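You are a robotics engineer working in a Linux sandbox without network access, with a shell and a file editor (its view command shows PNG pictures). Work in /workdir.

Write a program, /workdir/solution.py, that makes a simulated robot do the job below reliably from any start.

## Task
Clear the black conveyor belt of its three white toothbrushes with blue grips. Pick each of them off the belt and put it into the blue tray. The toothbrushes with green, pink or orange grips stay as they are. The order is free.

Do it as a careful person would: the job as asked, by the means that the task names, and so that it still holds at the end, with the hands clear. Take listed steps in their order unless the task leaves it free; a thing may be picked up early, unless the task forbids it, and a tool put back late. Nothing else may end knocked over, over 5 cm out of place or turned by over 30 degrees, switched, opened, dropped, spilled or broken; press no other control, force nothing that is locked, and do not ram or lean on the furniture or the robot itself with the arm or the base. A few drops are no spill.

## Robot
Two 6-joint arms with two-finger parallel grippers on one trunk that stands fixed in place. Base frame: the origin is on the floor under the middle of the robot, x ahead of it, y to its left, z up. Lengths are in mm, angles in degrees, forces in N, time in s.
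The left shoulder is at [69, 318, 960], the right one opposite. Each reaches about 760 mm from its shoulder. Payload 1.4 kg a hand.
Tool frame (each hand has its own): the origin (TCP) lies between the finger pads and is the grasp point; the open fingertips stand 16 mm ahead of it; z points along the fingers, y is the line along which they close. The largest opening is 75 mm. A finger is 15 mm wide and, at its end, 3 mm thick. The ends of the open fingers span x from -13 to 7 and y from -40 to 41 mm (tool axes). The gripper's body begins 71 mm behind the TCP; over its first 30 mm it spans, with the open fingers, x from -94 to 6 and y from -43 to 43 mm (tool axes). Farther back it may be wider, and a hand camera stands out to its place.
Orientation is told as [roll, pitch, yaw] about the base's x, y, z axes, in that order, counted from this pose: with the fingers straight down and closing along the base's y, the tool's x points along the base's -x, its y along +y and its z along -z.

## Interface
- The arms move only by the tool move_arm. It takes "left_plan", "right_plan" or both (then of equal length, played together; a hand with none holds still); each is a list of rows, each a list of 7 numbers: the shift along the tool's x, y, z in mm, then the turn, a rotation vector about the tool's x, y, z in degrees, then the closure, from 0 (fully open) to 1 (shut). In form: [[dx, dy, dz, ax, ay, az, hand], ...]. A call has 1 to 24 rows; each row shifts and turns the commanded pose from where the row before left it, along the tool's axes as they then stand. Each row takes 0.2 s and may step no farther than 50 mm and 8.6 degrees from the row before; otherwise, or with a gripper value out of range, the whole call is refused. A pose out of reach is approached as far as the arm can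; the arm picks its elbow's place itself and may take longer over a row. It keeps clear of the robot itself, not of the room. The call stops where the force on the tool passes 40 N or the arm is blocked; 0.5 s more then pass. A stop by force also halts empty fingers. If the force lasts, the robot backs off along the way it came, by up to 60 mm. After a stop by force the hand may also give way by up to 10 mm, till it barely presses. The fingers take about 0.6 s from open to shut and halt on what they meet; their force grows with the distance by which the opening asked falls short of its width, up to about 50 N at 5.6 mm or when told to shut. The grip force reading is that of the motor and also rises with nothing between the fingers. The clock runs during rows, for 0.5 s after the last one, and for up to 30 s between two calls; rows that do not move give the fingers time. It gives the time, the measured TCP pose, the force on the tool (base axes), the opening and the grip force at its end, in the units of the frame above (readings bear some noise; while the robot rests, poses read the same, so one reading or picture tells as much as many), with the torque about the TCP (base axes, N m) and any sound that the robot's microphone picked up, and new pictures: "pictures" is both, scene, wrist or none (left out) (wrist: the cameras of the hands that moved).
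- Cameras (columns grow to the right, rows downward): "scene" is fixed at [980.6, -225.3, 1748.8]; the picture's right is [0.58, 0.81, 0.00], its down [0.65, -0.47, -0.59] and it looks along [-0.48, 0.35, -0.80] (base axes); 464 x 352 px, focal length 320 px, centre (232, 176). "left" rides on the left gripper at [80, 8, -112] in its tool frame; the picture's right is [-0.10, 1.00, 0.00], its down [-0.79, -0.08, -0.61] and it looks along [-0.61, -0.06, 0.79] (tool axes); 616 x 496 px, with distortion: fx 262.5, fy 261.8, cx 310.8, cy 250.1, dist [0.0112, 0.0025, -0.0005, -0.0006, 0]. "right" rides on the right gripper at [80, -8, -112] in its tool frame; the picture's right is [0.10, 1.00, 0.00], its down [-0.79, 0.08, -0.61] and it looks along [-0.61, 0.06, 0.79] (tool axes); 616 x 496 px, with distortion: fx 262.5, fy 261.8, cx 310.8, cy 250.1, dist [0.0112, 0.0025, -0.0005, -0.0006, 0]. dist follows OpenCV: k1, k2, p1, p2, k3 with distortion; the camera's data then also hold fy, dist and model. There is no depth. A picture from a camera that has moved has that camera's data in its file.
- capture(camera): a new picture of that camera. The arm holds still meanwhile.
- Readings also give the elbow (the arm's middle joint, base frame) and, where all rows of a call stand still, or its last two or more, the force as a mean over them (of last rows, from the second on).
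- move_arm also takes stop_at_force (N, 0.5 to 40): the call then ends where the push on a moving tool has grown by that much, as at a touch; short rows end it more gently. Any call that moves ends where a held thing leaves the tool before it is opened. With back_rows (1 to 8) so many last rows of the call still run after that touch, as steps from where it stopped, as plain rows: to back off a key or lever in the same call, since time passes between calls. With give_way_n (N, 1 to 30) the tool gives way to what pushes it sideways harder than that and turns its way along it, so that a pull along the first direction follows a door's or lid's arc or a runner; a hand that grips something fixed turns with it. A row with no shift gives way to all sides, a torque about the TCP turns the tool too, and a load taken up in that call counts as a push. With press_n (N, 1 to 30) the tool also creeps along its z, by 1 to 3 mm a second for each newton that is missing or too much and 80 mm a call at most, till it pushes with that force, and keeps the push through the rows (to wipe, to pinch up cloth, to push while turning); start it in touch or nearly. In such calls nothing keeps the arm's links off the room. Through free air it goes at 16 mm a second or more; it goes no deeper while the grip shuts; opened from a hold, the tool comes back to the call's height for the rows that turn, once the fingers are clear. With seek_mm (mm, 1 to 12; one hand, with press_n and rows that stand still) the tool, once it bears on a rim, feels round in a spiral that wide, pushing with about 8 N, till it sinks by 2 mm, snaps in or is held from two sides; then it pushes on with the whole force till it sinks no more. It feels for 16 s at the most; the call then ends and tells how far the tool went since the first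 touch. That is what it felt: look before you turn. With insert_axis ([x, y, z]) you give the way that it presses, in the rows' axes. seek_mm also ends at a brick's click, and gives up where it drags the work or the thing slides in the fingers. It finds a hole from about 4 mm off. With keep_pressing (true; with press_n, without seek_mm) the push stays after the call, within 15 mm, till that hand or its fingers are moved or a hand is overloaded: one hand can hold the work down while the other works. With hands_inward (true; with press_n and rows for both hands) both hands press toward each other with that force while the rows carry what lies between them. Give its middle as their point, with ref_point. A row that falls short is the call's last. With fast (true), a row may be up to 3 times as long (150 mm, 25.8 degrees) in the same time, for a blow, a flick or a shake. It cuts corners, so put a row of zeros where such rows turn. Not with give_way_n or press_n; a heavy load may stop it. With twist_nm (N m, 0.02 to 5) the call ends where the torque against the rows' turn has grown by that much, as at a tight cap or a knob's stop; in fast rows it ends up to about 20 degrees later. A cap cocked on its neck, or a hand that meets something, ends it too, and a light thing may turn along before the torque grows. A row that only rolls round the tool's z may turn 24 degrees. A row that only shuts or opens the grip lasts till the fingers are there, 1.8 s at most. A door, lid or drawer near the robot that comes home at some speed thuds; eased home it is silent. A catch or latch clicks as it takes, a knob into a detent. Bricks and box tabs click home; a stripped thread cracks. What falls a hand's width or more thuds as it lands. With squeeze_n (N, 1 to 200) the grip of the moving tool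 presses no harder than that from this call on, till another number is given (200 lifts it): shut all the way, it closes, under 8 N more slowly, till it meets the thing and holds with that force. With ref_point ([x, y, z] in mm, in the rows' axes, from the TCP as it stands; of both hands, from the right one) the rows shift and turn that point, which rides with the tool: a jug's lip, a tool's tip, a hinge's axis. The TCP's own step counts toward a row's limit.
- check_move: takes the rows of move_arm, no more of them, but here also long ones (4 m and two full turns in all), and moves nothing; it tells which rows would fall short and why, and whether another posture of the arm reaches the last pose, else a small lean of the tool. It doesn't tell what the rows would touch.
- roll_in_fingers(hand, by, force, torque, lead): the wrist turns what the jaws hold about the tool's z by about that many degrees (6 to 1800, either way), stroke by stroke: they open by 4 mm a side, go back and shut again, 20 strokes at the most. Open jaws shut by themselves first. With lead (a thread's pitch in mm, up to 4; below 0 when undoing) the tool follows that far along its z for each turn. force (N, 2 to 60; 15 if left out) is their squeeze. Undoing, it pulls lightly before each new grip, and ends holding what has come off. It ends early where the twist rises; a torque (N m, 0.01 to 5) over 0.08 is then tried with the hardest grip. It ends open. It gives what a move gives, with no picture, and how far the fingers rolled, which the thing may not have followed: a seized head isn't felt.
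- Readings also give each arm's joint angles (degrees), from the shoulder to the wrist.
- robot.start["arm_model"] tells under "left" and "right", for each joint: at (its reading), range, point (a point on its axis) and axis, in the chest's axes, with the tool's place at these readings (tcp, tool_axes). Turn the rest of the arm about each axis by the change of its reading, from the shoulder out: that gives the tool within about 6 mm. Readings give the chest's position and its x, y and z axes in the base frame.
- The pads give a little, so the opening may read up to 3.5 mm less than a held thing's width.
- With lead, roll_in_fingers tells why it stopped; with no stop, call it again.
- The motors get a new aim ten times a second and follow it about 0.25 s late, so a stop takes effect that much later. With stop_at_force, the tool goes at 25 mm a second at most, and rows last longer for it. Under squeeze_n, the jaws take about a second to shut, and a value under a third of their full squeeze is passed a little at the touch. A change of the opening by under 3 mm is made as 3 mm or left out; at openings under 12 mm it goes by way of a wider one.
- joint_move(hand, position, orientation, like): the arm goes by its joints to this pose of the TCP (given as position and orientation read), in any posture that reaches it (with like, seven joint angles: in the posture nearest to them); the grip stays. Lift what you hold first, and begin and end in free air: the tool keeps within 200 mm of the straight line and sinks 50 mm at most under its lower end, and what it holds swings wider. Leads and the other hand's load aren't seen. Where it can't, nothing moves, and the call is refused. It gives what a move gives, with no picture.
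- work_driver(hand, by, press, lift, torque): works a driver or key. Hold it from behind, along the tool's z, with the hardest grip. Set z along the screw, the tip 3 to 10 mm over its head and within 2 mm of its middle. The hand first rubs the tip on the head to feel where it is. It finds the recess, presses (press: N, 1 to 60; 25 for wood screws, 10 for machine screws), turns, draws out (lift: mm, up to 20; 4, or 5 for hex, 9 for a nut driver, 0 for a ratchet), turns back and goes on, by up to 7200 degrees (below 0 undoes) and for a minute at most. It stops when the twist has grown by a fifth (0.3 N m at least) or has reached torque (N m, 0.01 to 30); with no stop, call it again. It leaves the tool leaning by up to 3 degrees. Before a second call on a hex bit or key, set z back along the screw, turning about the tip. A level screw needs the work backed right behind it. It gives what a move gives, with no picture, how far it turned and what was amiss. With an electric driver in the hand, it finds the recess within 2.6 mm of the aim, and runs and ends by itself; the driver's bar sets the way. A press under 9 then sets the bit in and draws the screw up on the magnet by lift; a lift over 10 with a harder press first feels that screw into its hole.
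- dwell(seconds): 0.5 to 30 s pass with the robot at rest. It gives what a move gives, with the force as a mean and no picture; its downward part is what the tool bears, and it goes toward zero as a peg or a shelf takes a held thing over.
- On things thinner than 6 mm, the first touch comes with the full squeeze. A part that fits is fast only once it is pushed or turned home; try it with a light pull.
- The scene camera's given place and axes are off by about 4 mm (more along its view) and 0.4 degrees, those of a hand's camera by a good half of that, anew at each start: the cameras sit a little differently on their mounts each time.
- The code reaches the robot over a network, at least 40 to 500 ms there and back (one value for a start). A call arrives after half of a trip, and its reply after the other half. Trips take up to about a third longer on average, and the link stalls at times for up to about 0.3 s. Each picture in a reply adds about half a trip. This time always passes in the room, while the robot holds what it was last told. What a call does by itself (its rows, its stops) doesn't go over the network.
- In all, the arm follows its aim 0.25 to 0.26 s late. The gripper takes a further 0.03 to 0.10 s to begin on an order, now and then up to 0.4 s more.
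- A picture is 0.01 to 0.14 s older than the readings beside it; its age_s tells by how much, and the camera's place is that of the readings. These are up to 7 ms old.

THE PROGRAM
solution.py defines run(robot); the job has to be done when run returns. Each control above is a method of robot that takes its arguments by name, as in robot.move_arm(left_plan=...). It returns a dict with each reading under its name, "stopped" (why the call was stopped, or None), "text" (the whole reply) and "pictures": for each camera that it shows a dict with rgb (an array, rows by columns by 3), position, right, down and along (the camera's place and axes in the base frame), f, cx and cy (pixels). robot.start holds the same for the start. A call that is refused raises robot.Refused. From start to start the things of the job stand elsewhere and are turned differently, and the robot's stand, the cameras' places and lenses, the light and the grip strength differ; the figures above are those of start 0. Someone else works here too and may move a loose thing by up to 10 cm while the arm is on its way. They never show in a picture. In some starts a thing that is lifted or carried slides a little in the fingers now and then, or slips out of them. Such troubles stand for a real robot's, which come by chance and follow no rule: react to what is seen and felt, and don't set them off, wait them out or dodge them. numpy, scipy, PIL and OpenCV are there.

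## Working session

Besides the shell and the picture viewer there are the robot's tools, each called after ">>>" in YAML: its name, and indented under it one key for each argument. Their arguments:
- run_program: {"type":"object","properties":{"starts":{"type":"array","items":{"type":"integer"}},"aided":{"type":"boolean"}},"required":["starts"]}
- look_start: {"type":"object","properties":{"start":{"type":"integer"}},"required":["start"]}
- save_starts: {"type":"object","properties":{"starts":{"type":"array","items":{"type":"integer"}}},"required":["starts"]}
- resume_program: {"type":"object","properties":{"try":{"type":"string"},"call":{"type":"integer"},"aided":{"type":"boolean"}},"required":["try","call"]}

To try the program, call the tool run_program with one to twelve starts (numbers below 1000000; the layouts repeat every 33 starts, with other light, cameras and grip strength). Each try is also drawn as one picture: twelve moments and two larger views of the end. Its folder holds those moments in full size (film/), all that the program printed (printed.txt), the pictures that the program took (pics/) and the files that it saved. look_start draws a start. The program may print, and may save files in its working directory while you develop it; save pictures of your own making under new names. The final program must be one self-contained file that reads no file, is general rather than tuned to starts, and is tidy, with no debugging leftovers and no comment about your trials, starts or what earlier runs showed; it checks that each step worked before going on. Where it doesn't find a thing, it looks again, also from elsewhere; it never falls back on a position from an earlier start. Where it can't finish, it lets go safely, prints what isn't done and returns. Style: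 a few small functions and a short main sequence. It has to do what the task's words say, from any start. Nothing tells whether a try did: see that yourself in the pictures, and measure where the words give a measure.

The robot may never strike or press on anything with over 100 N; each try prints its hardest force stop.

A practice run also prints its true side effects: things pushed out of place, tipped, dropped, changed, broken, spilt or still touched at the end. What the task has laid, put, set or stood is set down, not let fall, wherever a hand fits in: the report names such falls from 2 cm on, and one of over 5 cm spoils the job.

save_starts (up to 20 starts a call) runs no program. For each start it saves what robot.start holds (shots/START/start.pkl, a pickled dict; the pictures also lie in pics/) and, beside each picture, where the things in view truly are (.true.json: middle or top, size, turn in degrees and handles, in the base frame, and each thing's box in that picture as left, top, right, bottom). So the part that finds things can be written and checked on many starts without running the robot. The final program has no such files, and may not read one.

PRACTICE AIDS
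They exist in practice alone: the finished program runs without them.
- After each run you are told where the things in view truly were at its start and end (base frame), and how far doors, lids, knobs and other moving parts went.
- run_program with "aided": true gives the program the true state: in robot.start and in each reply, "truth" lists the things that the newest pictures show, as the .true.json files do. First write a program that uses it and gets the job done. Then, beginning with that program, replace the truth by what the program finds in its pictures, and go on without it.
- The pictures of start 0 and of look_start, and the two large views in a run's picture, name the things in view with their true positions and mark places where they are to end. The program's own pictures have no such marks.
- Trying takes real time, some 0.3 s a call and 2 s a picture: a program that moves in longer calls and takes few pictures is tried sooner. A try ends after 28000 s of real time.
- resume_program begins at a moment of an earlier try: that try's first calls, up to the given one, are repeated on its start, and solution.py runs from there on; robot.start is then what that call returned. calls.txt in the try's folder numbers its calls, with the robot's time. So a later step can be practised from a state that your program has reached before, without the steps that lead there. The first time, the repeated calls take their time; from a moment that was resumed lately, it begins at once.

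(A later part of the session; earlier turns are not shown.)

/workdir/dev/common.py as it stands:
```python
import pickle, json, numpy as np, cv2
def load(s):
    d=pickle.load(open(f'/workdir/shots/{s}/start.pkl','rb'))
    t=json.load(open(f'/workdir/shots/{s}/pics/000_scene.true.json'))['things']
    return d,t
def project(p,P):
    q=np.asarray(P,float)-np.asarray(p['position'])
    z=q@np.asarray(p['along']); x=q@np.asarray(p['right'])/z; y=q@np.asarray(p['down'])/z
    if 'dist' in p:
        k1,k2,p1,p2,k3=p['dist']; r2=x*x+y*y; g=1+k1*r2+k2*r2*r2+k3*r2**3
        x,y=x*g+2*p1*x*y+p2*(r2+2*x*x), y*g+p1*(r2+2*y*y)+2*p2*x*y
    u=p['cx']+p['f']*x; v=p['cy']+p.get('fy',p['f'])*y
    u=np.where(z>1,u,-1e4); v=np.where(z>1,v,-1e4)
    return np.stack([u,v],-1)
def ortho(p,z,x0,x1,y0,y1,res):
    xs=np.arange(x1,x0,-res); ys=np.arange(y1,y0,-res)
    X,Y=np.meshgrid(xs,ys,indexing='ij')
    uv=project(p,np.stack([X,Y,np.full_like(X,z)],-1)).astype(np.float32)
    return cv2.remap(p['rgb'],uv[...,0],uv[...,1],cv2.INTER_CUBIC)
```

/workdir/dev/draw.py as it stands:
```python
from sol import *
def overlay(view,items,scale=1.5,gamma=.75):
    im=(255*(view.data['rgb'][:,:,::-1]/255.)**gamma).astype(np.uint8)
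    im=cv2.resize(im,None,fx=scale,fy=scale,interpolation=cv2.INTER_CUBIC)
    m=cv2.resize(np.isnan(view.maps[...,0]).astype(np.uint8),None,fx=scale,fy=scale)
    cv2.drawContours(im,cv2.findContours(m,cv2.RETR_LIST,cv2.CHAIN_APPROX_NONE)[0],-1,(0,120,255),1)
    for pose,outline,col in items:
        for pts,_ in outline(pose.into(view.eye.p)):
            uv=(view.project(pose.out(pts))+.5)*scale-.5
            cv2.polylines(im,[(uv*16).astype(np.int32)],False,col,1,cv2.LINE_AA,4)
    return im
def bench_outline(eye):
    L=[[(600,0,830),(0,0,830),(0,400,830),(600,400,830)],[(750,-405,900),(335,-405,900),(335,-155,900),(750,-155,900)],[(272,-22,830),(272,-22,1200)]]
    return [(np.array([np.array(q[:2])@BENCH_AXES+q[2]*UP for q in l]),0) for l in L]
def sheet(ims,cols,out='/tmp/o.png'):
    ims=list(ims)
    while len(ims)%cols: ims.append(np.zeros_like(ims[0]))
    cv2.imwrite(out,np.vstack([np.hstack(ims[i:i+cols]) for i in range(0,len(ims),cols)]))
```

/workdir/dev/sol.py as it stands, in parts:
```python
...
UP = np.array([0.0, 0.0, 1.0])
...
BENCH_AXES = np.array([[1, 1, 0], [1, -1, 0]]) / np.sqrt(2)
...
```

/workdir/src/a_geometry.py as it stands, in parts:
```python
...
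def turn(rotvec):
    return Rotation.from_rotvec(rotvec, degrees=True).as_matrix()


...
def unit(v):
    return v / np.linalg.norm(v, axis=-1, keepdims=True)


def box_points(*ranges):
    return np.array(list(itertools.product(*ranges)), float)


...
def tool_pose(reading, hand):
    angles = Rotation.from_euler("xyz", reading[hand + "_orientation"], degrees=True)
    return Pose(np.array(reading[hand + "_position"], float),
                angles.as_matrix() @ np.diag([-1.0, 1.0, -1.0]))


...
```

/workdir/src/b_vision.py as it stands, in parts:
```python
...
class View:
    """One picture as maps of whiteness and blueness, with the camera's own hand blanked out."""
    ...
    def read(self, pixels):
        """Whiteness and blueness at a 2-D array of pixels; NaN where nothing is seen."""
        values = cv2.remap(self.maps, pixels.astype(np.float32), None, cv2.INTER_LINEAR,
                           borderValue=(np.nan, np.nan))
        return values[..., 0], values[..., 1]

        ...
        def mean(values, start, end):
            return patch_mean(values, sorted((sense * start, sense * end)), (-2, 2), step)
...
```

View /tmp/o.png

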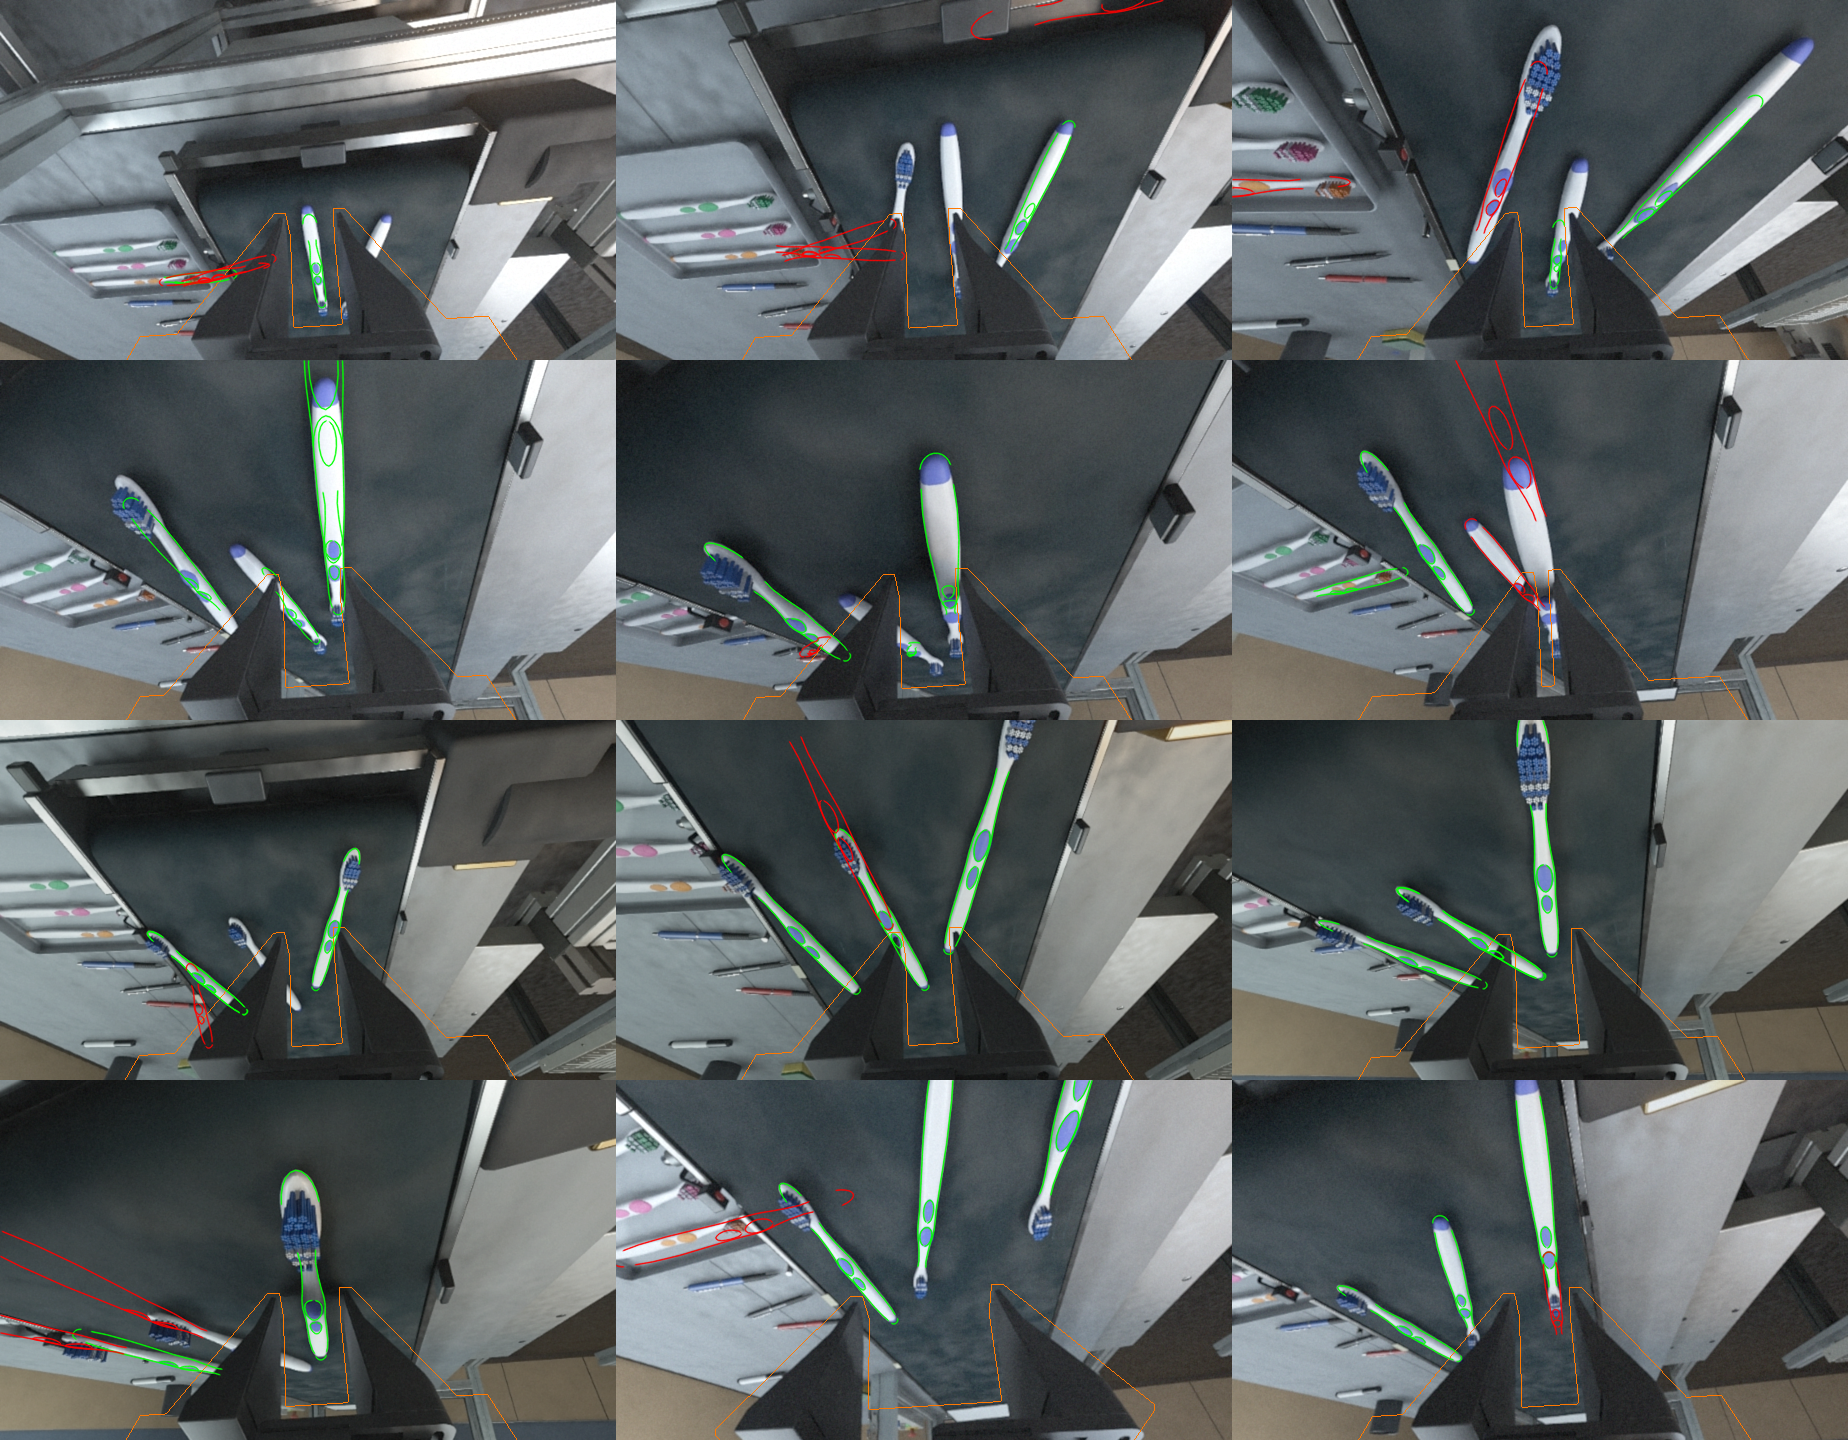

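```bash
cd /workdir; cat > dev/t_manh.py <<'E'
import sys,time; sys.path.insert(0,'/workdir/dev')
from common import load,pickle
from draw import *
np.set_printoptions(precision=1,suppress=True,linewidth=200,formatter={'float':lambda v:'%5.1f'%v})
def manh(v,start=np.zeros(3)):
    d=v.data; g=cv2.cvtColor(d['rgb'],cv2.COLOR_RGB2GRAY)
    g=(255*(cv2.GaussianBlur(g,(0,0),.8)/255.)**.6).astype(np.uint8)
    seg=cv2.createLineSegmentDetector().detect(g)[0].reshape(-1,2,2)
    ln=np.linalg.norm(seg[:,0]-seg[:,1],axis=1); mid=seg.mean(1)
    ok=(ln>22)&np.isfinite(v.read(mid[None])[0][0])&~((mid[:,1]>325)&(np.abs(mid[:,0]-310)<170))
    seg,ln=seg[ok],ln[ok]
    K=np.array([[d['f'],0,d['cx']],[0,d['fy'],d['cy']],[0,0,1]])
    n=cv2.undistortPoints(seg.reshape(-1,1,2),K,np.array(d['dist'])).reshape(-1,2,2)
    rays=unit(np.dstack([n,np.ones(n.shape[:2])]))@v.eye.R.T
    N=unit(np.cross(rays[:,0],rays[:,1])); M=unit(rays.sum(1))
    A=np.vstack([BENCH_AXES,UP])
    def miss(r):
        a=A@turn(r)
        return (np.degrees(np.abs(N@a.T))/np.maximum(np.sqrt(1-(M@a.T)**2),.3)).min(1)
    w=np.minimum(ln,150)
    grid=box_points(*[np.arange(-9,9.1,1.5)]*3)
    sc=[np.sum(w/(1+(miss(r)/1.5)**2))*(1-.0005*r@r) for r in grid]; r=grid[np.argmax(sc)]
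    for tol in (1.2,.6):
        r=least_squares(lambda r:np.r_[np.sqrt(w/50*(lambda m:m*m/(1+m*m))(miss(r)/tol)+1e-9),r/12],r).x
    m=miss(r)
    return r,w[m<.7].sum(),w.sum()
if __name__=='__main__':
  for run in ('006_start24','006_start9','005_start1'):
    log=pickle.load(open(f'/workdir/runs/{run}/log.pkl','rb'))
    for i,r in enumerate(log):
        if 'left' not in r['pictures'] or (run[-2:]!='24' and i in (5,6,8,9,11,12)): continue
        v=View(r,'left'); t0=time.time(); e,a,b=manh(v); T=tool_pose(r,'left')
        print(run,'%2d'%i,np.delete(r['left_joint angles'],2),'err',e,'tool',T.R.T@e,'%4.0f/%4.0f'%(a,b))
E
python3 dev/t_manh.py
```

```text
006_start24  2 [-29.7  12.6  82.7  69.7  93.9  14.9] err [ -4.4   4.7  -1.4] tool [  0.2   6.5   1.4] 6810/8728
006_start24  3 [-29.9  41.1  42.1  79.8  93.2  14.8] err [ -7.4   6.3  -2.4] tool [  1.4   9.7   1.8] 3108/5328
006_start24  4 [-27.7  34.8  51.4  69.7  93.1   7.1] err [ -4.1   4.9  -1.9] tool [  1.2   6.4   1.5] 2414/4481
006_start24  5 [-29.1  37.7  58.7  58.3 105.3  30.0] err [ -4.5   5.1  -2.6] tool [ -0.9   6.4   3.4] 2439/5499
006_start24  6 [-30.8  40.1  51.4  64.1  96.6  15.0] err [ -4.5   4.9  -2.1] tool [  0.3   6.7   2.1] 2227/5001
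006_start24  7 [-27.3  39.5  55.6  59.9 103.3  26.1] err [ -4.6   5.8  -1.9] tool [ -1.1   7.0   2.8] 1776/5142
006_start24  8 [-27.8  31.1  68.4  53.3  92.9   4.8] err [ -3.9   5.4  -2.2] tool [  1.3   6.6   1.9] 2393/4871
006_start24  9 [-22.8  28.9  72.6  46.7 114.6  34.2] err [ -4.1   6.0  -2.1] tool [ -1.4   6.3   3.9] 2807/5956
006_start24 10 [-29.2  25.3  83.2  33.0  91.3   1.9] err [ -3.5   5.5  -2.2] tool [  1.5   6.5   1.6] 2966/5321
006_start24 11 [-24.7  27.7  71.2  51.1 106.5  26.6] err [ -3.8   5.2  -2.3] tool [ -0.5   6.1   3.1] 2247/5423
006_start24 12 [-25.1  40.5  49.4  65.7  98.0  16.8] err [ -4.0   5.9  -2.0] tool [ -0.2   7.0   2.3] 2887/5529
006_start24 26 [-39.8  29.8  71.5  50.1  85.2  -8.2] err [ -4.6   4.3  -1.7] tool [  2.4   6.0   0.6] 1865/4115
006_start24 27 [-39.9  29.1  78.6  43.1  85.5  -8.3] err [ -4.7   4.5  -2.0] tool [  2.5   6.3   0.9] 2182/3656
006_start24 38 [-39.9  26.4  86.7  35.0  85.6  -8.4] err [ -4.3   4.1  -2.0] tool [  2.5   5.8   0.9] 2144/3124
006_start24 40 [-40.0  26.4  87.0  33.9  86.7  -8.6] err [ -4.4   4.2  -1.8] tool [  2.5   5.8   0.8] 2068/3203
006_start24 47 [-39.9  27.9  69.0  53.2  85.6  -8.5] err [ -4.3   4.0  -1.8] tool [  2.4   5.6   0.8] 2116/4276
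006_start9  2 [-30.2  12.3  83.3  69.4  93.6  14.2] err [ -1.6  -0.7   1.2] tool [  1.3   0.6  -1.6] 4261/6767
006_start9  3 [-30.3  41.0  42.5  84.4  93.1  14.3] err [ -1.6  -0.5   1.3] tool [  1.2   0.8  -1.6] 2459/5384
006_start9  4 [-27.8  34.6  51.7  69.3  93.1   6.9] err [ -1.9  -0.4   1.2] tool [  1.1   0.8  -1.9] 2457/4765
006_start9  7 [-27.3  39.2  56.1  59.7 103.2  25.8] err [ -1.8  -0.6   0.8] tool [  1.0   1.2  -1.4] 2160/4823
006_start9 10 [-29.0  25.2  83.0  32.7  91.6   2.0] err [ -1.9  -0.3   0.6] tool [  1.0   0.8  -1.6] 1530/3670
006_start9 26 [-35.2  13.6  94.0  43.0  88.5  -2.5] err [ -1.9  -0.3   1.0] tool [  1.1   0.7  -1.7] 1732/3136
006_start9 27 [-35.2  13.6  99.6  36.5  88.5  -2.6] err [ -2.0  -0.6   0.9] tool [  1.2   0.6  -1.8] 1416/3013
006_start9 38 [-35.3  13.5 106.9  27.7  88.5  -2.7] err [ -1.7  -0.7   0.8] tool [  1.1   0.4  -1.7] 1562/2764
006_start9 40 [-35.5  14.1 107.1  24.5  89.9  -2.9] err [ -1.6  -0.7   1.1] tool [  0.8   0.3  -1.9] 1854/2962
006_start9 47 [-35.3  13.4  91.2  46.4  88.7  -2.7] err [ -1.8  -0.7   1.1] tool [  1.1   0.4  -1.9] 1895/3494
005_start1  2 [-30.5  12.5  82.3  69.3  94.4  14.4] err [  0.3   1.0  -1.2] tool [ -0.5   0.4   1.4] 4145/6232
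005_start1  3 [-30.3  42.0  41.4  85.1  93.6  14.5] err [  0.3   1.1  -1.3] tool [ -0.7   0.5   1.4] 2251/4502
005_start1  4 [-27.8  36.2  49.2  71.0  93.1   7.3] err [  0.6   1.2  -0.8] tool [ -0.8   0.6   1.2] 2155/4290
005_start1  7 [-19.2  58.0  26.6  73.3 101.2  25.5] err [  0.7   1.3  -1.1] tool [ -0.9   0.4   1.6] 2010/4872
005_start1 13 [ 32.4  28.1  71.4  54.7  90.0   0.2] err [  2.0  -0.6  -1.1] tool [ -1.3   0.6   1.8] 2445/4402
005_start1 14 [ 32.3  43.4  58.8  55.2  79.4 -25.2] err [  1.9  -0.6  -1.3] tool [ -0.8   1.3   1.8] 1236/2787
005_start1 15 [ 32.3  44.9  64.4  48.5  78.7 -25.4] err [  1.9  -0.8  -1.1] tool [ -1.0   1.2   1.7] 1208/2807
005_start1 16 [ 32.5  45.6  70.4  41.5  78.4 -25.4] err [ -4.8   3.2  10.6] tool [  0.1  -2.6 -11.8] 1338/3307
005_start1 17 [ 32.5  45.6  70.3  41.6  78.6 -25.4] err [  1.7  -0.6  13.8] tool [ -7.1   1.1 -11.9] 1911/3161
005_start1 18 [ 32.4  36.2  71.6  49.8  78.5 -25.5] err [  1.7  -0.7  -1.1] tool [ -0.8   1.1   1.6] 1205/2732
005_start1 22 [-39.8  14.6  86.5  53.5  88.8  -2.9] err [  0.3   1.2  -1.2] tool [ -0.3   0.8   1.5] 2008/3622
005_start1 23 [-40.4  15.9  94.8  43.7  88.5  -2.9] err [  0.2   1.2  -1.1] tool [ -0.3   0.8   1.4] 1981/3417
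005_start1 24 [-40.5  16.5 100.1  38.5  88.6  -3.0] err [ -0.0   0.0  -2.0] tool [  0.9   0.0   1.8] 1799/3308
005_start1 25 [-40.5  17.0  99.4  38.9  88.5  -3.0] err [  0.3   1.2  -1.2] tool [ -0.4   0.8   1.5] 2138/3287
005_start1 26 [-40.4  16.1  86.8  53.4  88.6  -2.9] err [  0.2   1.3  -1.1] tool [ -0.5   0.9   1.4] 2169/3749
005_start1 28 [  5.4 -20.4 114.6  66.7  90.1   0.5] err [  1.5   0.2  -1.1] tool [ -1.0   0.3   1.5] 3780/6152
005_start1 30 [ 32.4  29.3  68.5  56.0  90.1   0.0] err [  2.1  -0.4  -0.9] tool [ -1.4   0.8   1.7] 2147/4273
005_start1 31 [ 27.1  55.9  36.3  66.1  77.4 -30.6] err [  1.6  -0.4  -1.2] tool [ -0.5   1.2   1.6] 1367/3044
005_start1 32 [ 26.6  55.9  48.2  57.1  76.4 -31.0] err [ -5.1  -1.4  12.1] tool [ -3.4  -5.5 -11.5] 1198/3205
005_start1 33 [ 26.4  53.5  56.0  48.7  76.1 -30.9] err [  2.0  -0.5  13.8] tool [ -7.3   1.5 -11.8] 2113/3512
005_start1 34 [ 26.4  53.5  56.0  48.8  76.1 -30.9] err [  1.8  -0.2  13.8] tool [ -6.9   1.4 -12.0] 2029/3241
005_start1 35 [ 26.3  45.3  56.8  56.6  76.4 -31.0] err [  1.7  -0.4  -1.3] tool [ -0.5   1.3   1.7] 1320/3295
```

```bash
cd /workdir; ls; ls src dev runs; cat src/a_geometry.py
```

```text
dev
pics
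runs
shots
solution.py
src
start0
dev:
build.sh
common.py
draw.py
kin.py
sheet.py
snap.pkl
sol.py
stand.pkl
t_hand.py
t_manh.py
t_scene.py

runs:
002_start1
004_start0
005_start0
005_start1
005_start31
006_start1
006_start24
006_start9
007_start1

src:
a_geometry.py
b_vision.py
"""Clear the conveyor belt: lay its three blue-grip toothbrushes into the blue tray."""
import itertools
import warnings
from collections import namedtuple

import cv2
import numpy as np
from scipy.optimize import least_squares
from scipy.spatial.transform import Rotation

UP = np.array([0.0, 0.0, 1.0])
BELT_Z, TABLE_Z, TRAY_FLOOR_Z, TRAY_RIM_Z = 900.0, 830.0, 834.0, 852.0
TRAY_HALF = np.array([107.5, 85.0])
BRUSH_HALF = 93.0

# A toothbrush from its cap to its neck: place along it, radius, height of the axis.
PROFILE = np.array([[-87, 5.0, 7.0], [-70, 6.6, 6.9], [-50, 7.1, 6.9], [-25, 6.6, 6.7],
                    [-5, 6.2, 6.6], [12, 6.6, 6.5], [20, 6.1, 6.0], [28, 5.0, 5.3],
                    [38, 4.0, 4.8], [50, 3.3, 4.5], [60, 3.9, 4.0]])

# The fixed furniture, from the table's near corner: along the belt and across it.
BENCH_AXES = np.array([[1, 1, 0], [1, -1, 0]]) / np.sqrt(2)
TABLE_WIDTH = 400.0
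BELT_START, BELT_SIDES = 335.0, (-405.0, -155.0)
POST = np.array([272.0, -22.0])


# ---------------------------------------------------------------- geometry

class Pose(namedtuple("Pose", "p R")):
    """A frame: its origin, and its axes as columns."""

    def out(self, points):
        return np.asarray(points, float) @ self.R.T + self.p

    def into(self, points):
        return (np.asarray(points, float) - self.p) @ self.R

    def then(self, local):
        return Pose(self.out(local.p), self.R @ local.R)

    def inverse(self):
        return Pose(-self.p @ self.R, self.R.T)

    def shifted(self, by):
        return Pose(self.p + by, self.R)

    @property
    def heading(self):
        return bearing(self.R[:, 0])


def turn(rotvec):
    return Rotation.from_rotvec(rotvec, degrees=True).as_matrix()


def rotvec(matrix):
    return Rotation.from_matrix(matrix).as_rotvec(degrees=True)


def level(point, heading):
    return Pose(np.array(point, float), turn(heading * UP))


def way(heading):
    return np.array([np.cos(np.radians(heading)), np.sin(np.radians(heading)), 0.0])


def bearing(v):
    return np.degrees(np.arctan2(v[1], v[0]))


def wrap(angle, period=360):
    return (angle + period / 2) % period - period / 2


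def unit(v):
    return v / np.linalg.norm(v, axis=-1, keepdims=True)


def box_points(*ranges):
    return np.array(list(itertools.product(*ranges)), float)


def quiet_mean(values, axis=-1):
    """The mean of what was seen; NaN where nothing was."""
    with warnings.catch_warnings():
        warnings.simplefilter("ignore", RuntimeWarning)
        return np.nanmean(values, axis=axis)


def tool_pose(reading, hand):
    angles = Rotation.from_euler("xyz", reading[hand + "_orientation"], degrees=True)
    return Pose(np.array(reading[hand + "_position"], float),
                angles.as_matrix() @ np.diag([-1.0, 1.0, -1.0]))


def finger_corners(opening, side):
    tip = box_points((-9, 7), (opening / 2, opening / 2 + 3), (16,))
    root = box_points((-66, 8), (opening / 2, opening / 2 + 29), (-64,))
    return np.vstack([tip, root]) * [1, side, 1]
```

```bash
cd /workdir; cat src/b_vision.py
```

```text
# ---------------------------------------------------------------- seeing

class View:
    """One picture as maps of whiteness and blueness, with the camera's own hand blanked out."""

    def __init__(self, reading, camera):
        self.data = data = reading["pictures"][camera]
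        self.on_hand = camera != "scene"
        self.eye = Pose(np.array(data["position"], float),
                        np.array([data["right"], data["down"], data["along"]], float).T)
        rgb = cv2.GaussianBlur(data["rgb"].astype(np.float32), (0, 0), 0.9 if self.on_hand else 0.5)
        red, green, blue = np.log(rgb + 15).transpose(2, 0, 1)
        self.maps = np.dstack([red, blue - np.maximum(red, green)])
        if self.on_hand:
            self.blank_hand(tool_pose(reading, camera), reading[camera + "_grip_width"])

    def blank_hand(self, tool, opening):
        mask = np.zeros(self.maps.shape[:2], np.uint8)
        body = box_points((-94, 8), (-55, 55), (-60, -95))
        for part in (finger_corners(opening, 1), finger_corners(opening, -1), body):
            corners = self.project(tool.out(part)).round().astype(np.int32)
            cv2.fillConvexPoly(mask, cv2.convexHull(corners), 1)
        self.maps[cv2.dilate(mask, np.ones((7, 7))) > 0] = np.nan

    def project(self, points):
        d, q = self.data, self.eye.into(points)
        depth = np.maximum(q[..., 2], 1.0)
        x, y = np.clip(q[..., 0] / depth, -3, 3), np.clip(q[..., 1] / depth, -3, 3)
        k1, k2, p1, p2, k3 = d.get("dist", (0, 0, 0, 0, 0))
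        r2 = x * x + y * y
        gain = 1 + r2 * (k1 + r2 * (k2 + r2 * k3))
        u = x * gain + 2 * p1 * x * y + p2 * (r2 + 2 * x * x)
        v = y * gain + 2 * p2 * x * y + p1 * (r2 + 2 * y * y)
        return np.stack([d["cx"] + d["f"] * u, d["cy"] + d.get("fy", d["f"]) * v], -1)

    def read(self, pixels):
        """Whiteness and blueness at a 2-D array of pixels; NaN where nothing is seen."""
        values = cv2.remap(self.maps, pixels.astype(np.float32), None, cv2.INTER_LINEAR,
                           borderValue=(np.nan, np.nan))
        return values[..., 0], values[..., 1]

    def at(self, points):
        return self.read(self.project(points))

    def plan(self, frame, half, step):
        """The view from above on the plane of a frame: its points, whiteness and blueness."""
        ticks = np.arange(-half, half + step / 2, step)
        points = frame.out(np.dstack([*np.meshgrid(ticks, ticks), np.zeros((ticks.size,) * 2)]))
        return (points, *self.at(points))


def patch_mean(values, along, across, step, least=0.4):
    """For each cell of a plan, the mean over a box placed from it; NaN if too little is seen."""
    size = [max(1, int(round((b - a) / step))) | 1 for a, b in (along, across)]
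    seen = np.isfinite(values)
    total, share = (cv2.blur(m.astype(np.float32), size, borderType=cv2.BORDER_CONSTANT)
                    for m in (np.where(seen, values, 0), seen))
    mean = np.where(share > least, total / np.maximum(share, 1e-6), np.nan).astype(np.float32)
    shift = np.float32([[1, 0, -round(np.mean(along) / step)], [0, 1, -round(np.mean(across) / step)]])
    return cv2.warpAffine(mean, shift, mean.shape[::-1], flags=cv2.INTER_NEAREST, borderValue=np.nan)


def find_bench(view):
    """The table's near corner, from the edges of table and belt, and how well they showed."""
    edges = [((0, 0), (240, 0), (0, 1), TABLE_Z), ((0, 0), (0, TABLE_WIDTH), (1, 0), TABLE_Z),
             ((0, TABLE_WIDTH), (600, TABLE_WIDTH), (0, -1), TABLE_Z),
             ((420, BELT_SIDES[0]), (750, BELT_SIDES[0]), (0, -1), BELT_Z),
             ((420, BELT_SIDES[1]), (750, BELT_SIDES[1]), (0, 1), BELT_Z),
             ((BELT_START - 5, BELT_SIDES[0]), (BELT_START - 5, BELT_SIDES[1]), (-1, 0), BELT_Z)]
    corners = box_points(np.arange(120, 400, 3), np.arange(40, 420, 3))
    score = 0
    for start, end, brighter, z in edges:
        line = corners[:, None] + np.linspace(start, end, 30)
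        light, dark = (view.at((line + side * np.array(brighter)) @ BENCH_AXES + z * UP)[0]
                       for side in (5, -5))
        score = score + np.nan_to_num(np.clip(light - dark, -0.2, 0.4)).mean(1)
    return corners[score.argmax()] @ BENCH_AXES, score.max()


def brush_scores(white, blue, step):
    """How much each cell of a plan looks like a brush's middle, head to the right or the left."""
    sides = [patch_mean(white, (0, 0), (b, b), step) for b in (-14, -10, 10, 14)]
    ground = np.fmax(np.fmin(*sides[:2]), np.fmin(*sides[2:]))
    ridge = np.clip(patch_mean(white, (0, 0), (-2, 2), step) - ground, -0.2, 0.45)
    for sense in (1, -1):
        def mean(values, start, end):
            return patch_mean(values, sorted((sense * start, sense * end)), (-2, 2), step)
        handle, neck = mean(ridge, -80, -22), mean(ridge, 32, 60)
        body = np.fmin(mean(blue, -80, -22), mean(blue, 32, 60))
        ovals, bristles, cap = (np.clip(mean(blue, *part) - body, 0, 0.3)
                                for part in ((-15, 25), (68, 90), (-94, -86)))
        stem = np.clip(np.fmax(handle, neck) + 2 * np.fmin(handle, neck), 0, None) / 1.35
        marks = (2 * ovals + np.nan_to_num(bristles, nan=0.1) + np.nan_to_num(cap, nan=0.1)) / 1.2
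        plain = np.clip(1 - 4 * np.nan_to_num(mean(blue, -80, -22) - body - 0.04).clip(0), 0, 1)
        yield sense, np.nan_to_num(stem * marks * plain)


def find_brushes(view, centre, half, least=0.3):
    """The blue-grip brushes that lie round a point of a surface, best first, with their scores."""
    step, found = 2.0, []
    for heading in range(0, 180, 3):
        points, white, blue = view.plan(level(centre + 8 * UP, heading), half + BRUSH_HALF, step)
        near = np.linalg.norm((points - centre)[..., :2], axis=-1) < half
        for sense, score in brush_scores(white, blue, step):
            score = cv2.GaussianBlur(score.astype(np.float32), (3, 3), 0)
            peaks = near & (score > least) & (score == cv2.dilate(score, np.ones((9, 21))))
            found += [(float(s), level(p - 8 * UP, heading + 90 * (1 - sense)))
                      for s, p in zip(score[peaks], points[peaks])]
    brushes = []
    for score, pose in sorted(found, key=lambda f: -f[0]):
        if not any(np.all(np.abs(other.into(pose.p))[:2] < (110, 14)) for _, other in brushes):
            brushes.append((score, pose))
    return brushes


def find_tray(view, centre, half):
    """The best blue rectangle of the tray's size round a point of the table, and its score."""
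    step, best = 4.0, (0.0, None)
    a, b = TRAY_HALF
    for heading in range(0, 180, 4):
        points, _, blue = view.plan(level(centre + 14 * UP, heading), half + 150, step)
        steps = []
        for s in (1, -1):
            for inner, outer in ((((s * (a - 9), s * (a - 21)), (-b, b)), ((s * (a + 9), s * (a + 21)), (-b, b))),
                                 (((-a, a), (s * (b - 9), s * (b - 21))), ((-a, a), (s * (b + 9), s * (b + 21))))):
                inside, outside = (patch_mean(blue, sorted(x), sorted(y), step, 0.2)
                                   for x, y in (inner, outer))
                steps.append(np.nan_to_num(inside - outside, nan=0.1))
        score = np.mean(steps, 0) * (np.linalg.norm((points - centre)[..., :2], axis=-1) < half)
        if score.max() > best[0]:
            best = score.max(), level(points.reshape(-1, 3)[score.argmax()] - 14 * UP, heading)
    return best


def brush_outline(eye):
    """A brush's edges as seen from eye: (points, map), the inside to the left of each line."""
    def profile(s):
        return (np.interp(s, PROFILE[:, 0], PROFILE[:, k]) for k in (1, 2))
    s = np.arange(-82.0, 60, 4)
    radius, height = profile(s)
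    axis = np.c_[s, 0 * s, height]
    side = radius[:, None] * unit(np.cross(eye - axis, [1, 0, 0]))
    lines = [(axis - side, 0), ((axis + side)[::-1], 0)]
    arc = np.radians(np.arange(-75, 76, 15))[:, None]
    cap = np.array([-88.0, 0, 7])
    left = unit(np.cross(eye - cap, [1, 0, 0]))
    back = unit(np.cross(eye - cap, left))
    lines.append((cap + 5 * (back * np.cos(arc) - left * np.sin(arc)), 1))
    if eye[0] > 60:
        lines.append((np.c_[77 + 16 * np.cos(arc), 6.6 * np.sin(arc), 2.5 + 0 * arc], 0))
    ring = np.radians(np.arange(0, 360, 20))
    for middle, length, width in ((-7.2, 9.3, 3.6), (16.3, 10.3, 4.8)):
        x, y = middle + length * np.cos(ring), width * np.sin(ring)
        radius, height = profile(x)
        lines.append((np.c_[x, y, height + np.sqrt(radius ** 2 - y ** 2)], 1))
    return lines


def tray_outline(eye):
    """The tray's silhouette: the foot of the walls that face the eye, the rim of the others."""
    lines = []
    for k in range(4):
        out, along = way(90 * k), way(90 * k + 90)
        depth, half = TRAY_HALF[k % 2], TRAY_HALF[1 - k % 2] - 16
        middle = (depth - 1.5) * out + UP if eye @ out > depth else depth * out + 22 * UP
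        lines.append((middle + np.linspace(-half, half, 24)[:, None] * along, 1))
    return lines


def edge_points(view, pose, outline, reach):
    """Model points with the edges found within reach pixels: points, pixels, normals."""
    offsets = np.arange(-reach - 1.5, reach + 1.6, 0.5)
    found = []
    for points, which in outline(pose.into(view.eye.p)):
        pixels = view.project(pose.out(points))
        tangent = np.gradient(pixels, axis=0)
        normal = unit(np.c_[-tangent[:, 1], tangent[:, 0]] + 1e-9)
        values = view.read(pixels[:, None] + offsets[:, None] * normal[:, None])[which]
        values = values if which else np.exp(values) / 200
        fall = np.nan_to_num(values[:, :-6] - values[:, 6:])
        best = (fall * (1 - 0.3 * np.abs(offsets[3:-3]) / reach)).argmax(1)
        rows = np.arange(len(points))
        close = np.abs(np.arange(fall.shape[1]) - best[:, None]) <= 4
        weight = np.clip(fall - 0.5 * fall[rows, best, None], 0, None) * close + 1e-9
        shift = weight @ offsets[3:-3] / weight.sum(1)
        whole = np.isfinite(values[rows, best] + values[rows, best + 6])
        good = whole & (fall[rows, best] > 0.06)
        found.append((points[good], (pixels + shift[:, None] * normal)[good], normal[good]))
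    return [np.vstack(column) for column in zip(*found)]


def fit_outline(view, pose, outline, prior, reaches):
    """Refine a pose on a picture's edges. Gives it with the number of edge points that agree."""
    agree = 0
    for reach in reaches:
        points, pixels, normals = edge_points(view, pose, outline, reach)
        if len(points) < 12:
            return pose, 0
        tolerance = max(0.8, reach / 5)

        def moved(d, pose=pose):
            return Pose(pose.p + d[:3], turn(d[3:]) @ pose.R)

        def misses(d):
            return np.sum((view.project(moved(d).out(points)) - pixels) * normals, 1)

        def residuals(d):
            m = misses(d) / tolerance
            return np.r_[np.sign(m) * np.sqrt(np.log1p(m * m)), prior(moved(d))]

        d = least_squares(residuals, np.zeros(6), x_scale=[3, 3, 3, 1, 1, 1], max_nfev=20).x
        pose, agree = moved(d), int(np.sum(np.abs(misses(d)) < 1.5))
    return pose, agree


def lying_prior(view, guess, rolls):
    """A thing lies flat at the guess's height, as far as the camera's place can be trusted."""
    height, slope = (10.0, 4.0) if view.on_hand else (0.5, 0.3)

    def prior(pose):
        local = rotvec(guess.R.T @ pose.R)
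        return np.r_[(pose.p - guess.p) / (40, 40, height), local / (max(slope, rolls), slope, 20)]
    return prior


def fit_brush(view, guess):
    reaches = (9, 6, 4, 3, 3) if view.on_hand else (2, 2)
    return fit_outline(view, guess, brush_outline, lying_prior(view, guess, 8), reaches)


def fit_tray(view, guess):
    reaches = (30, 20, 10, 5, 3) if view.on_hand else (5, 3, 2)
    return fit_outline(view, guess, tray_outline, lying_prior(view, guess, 0), reaches)
```

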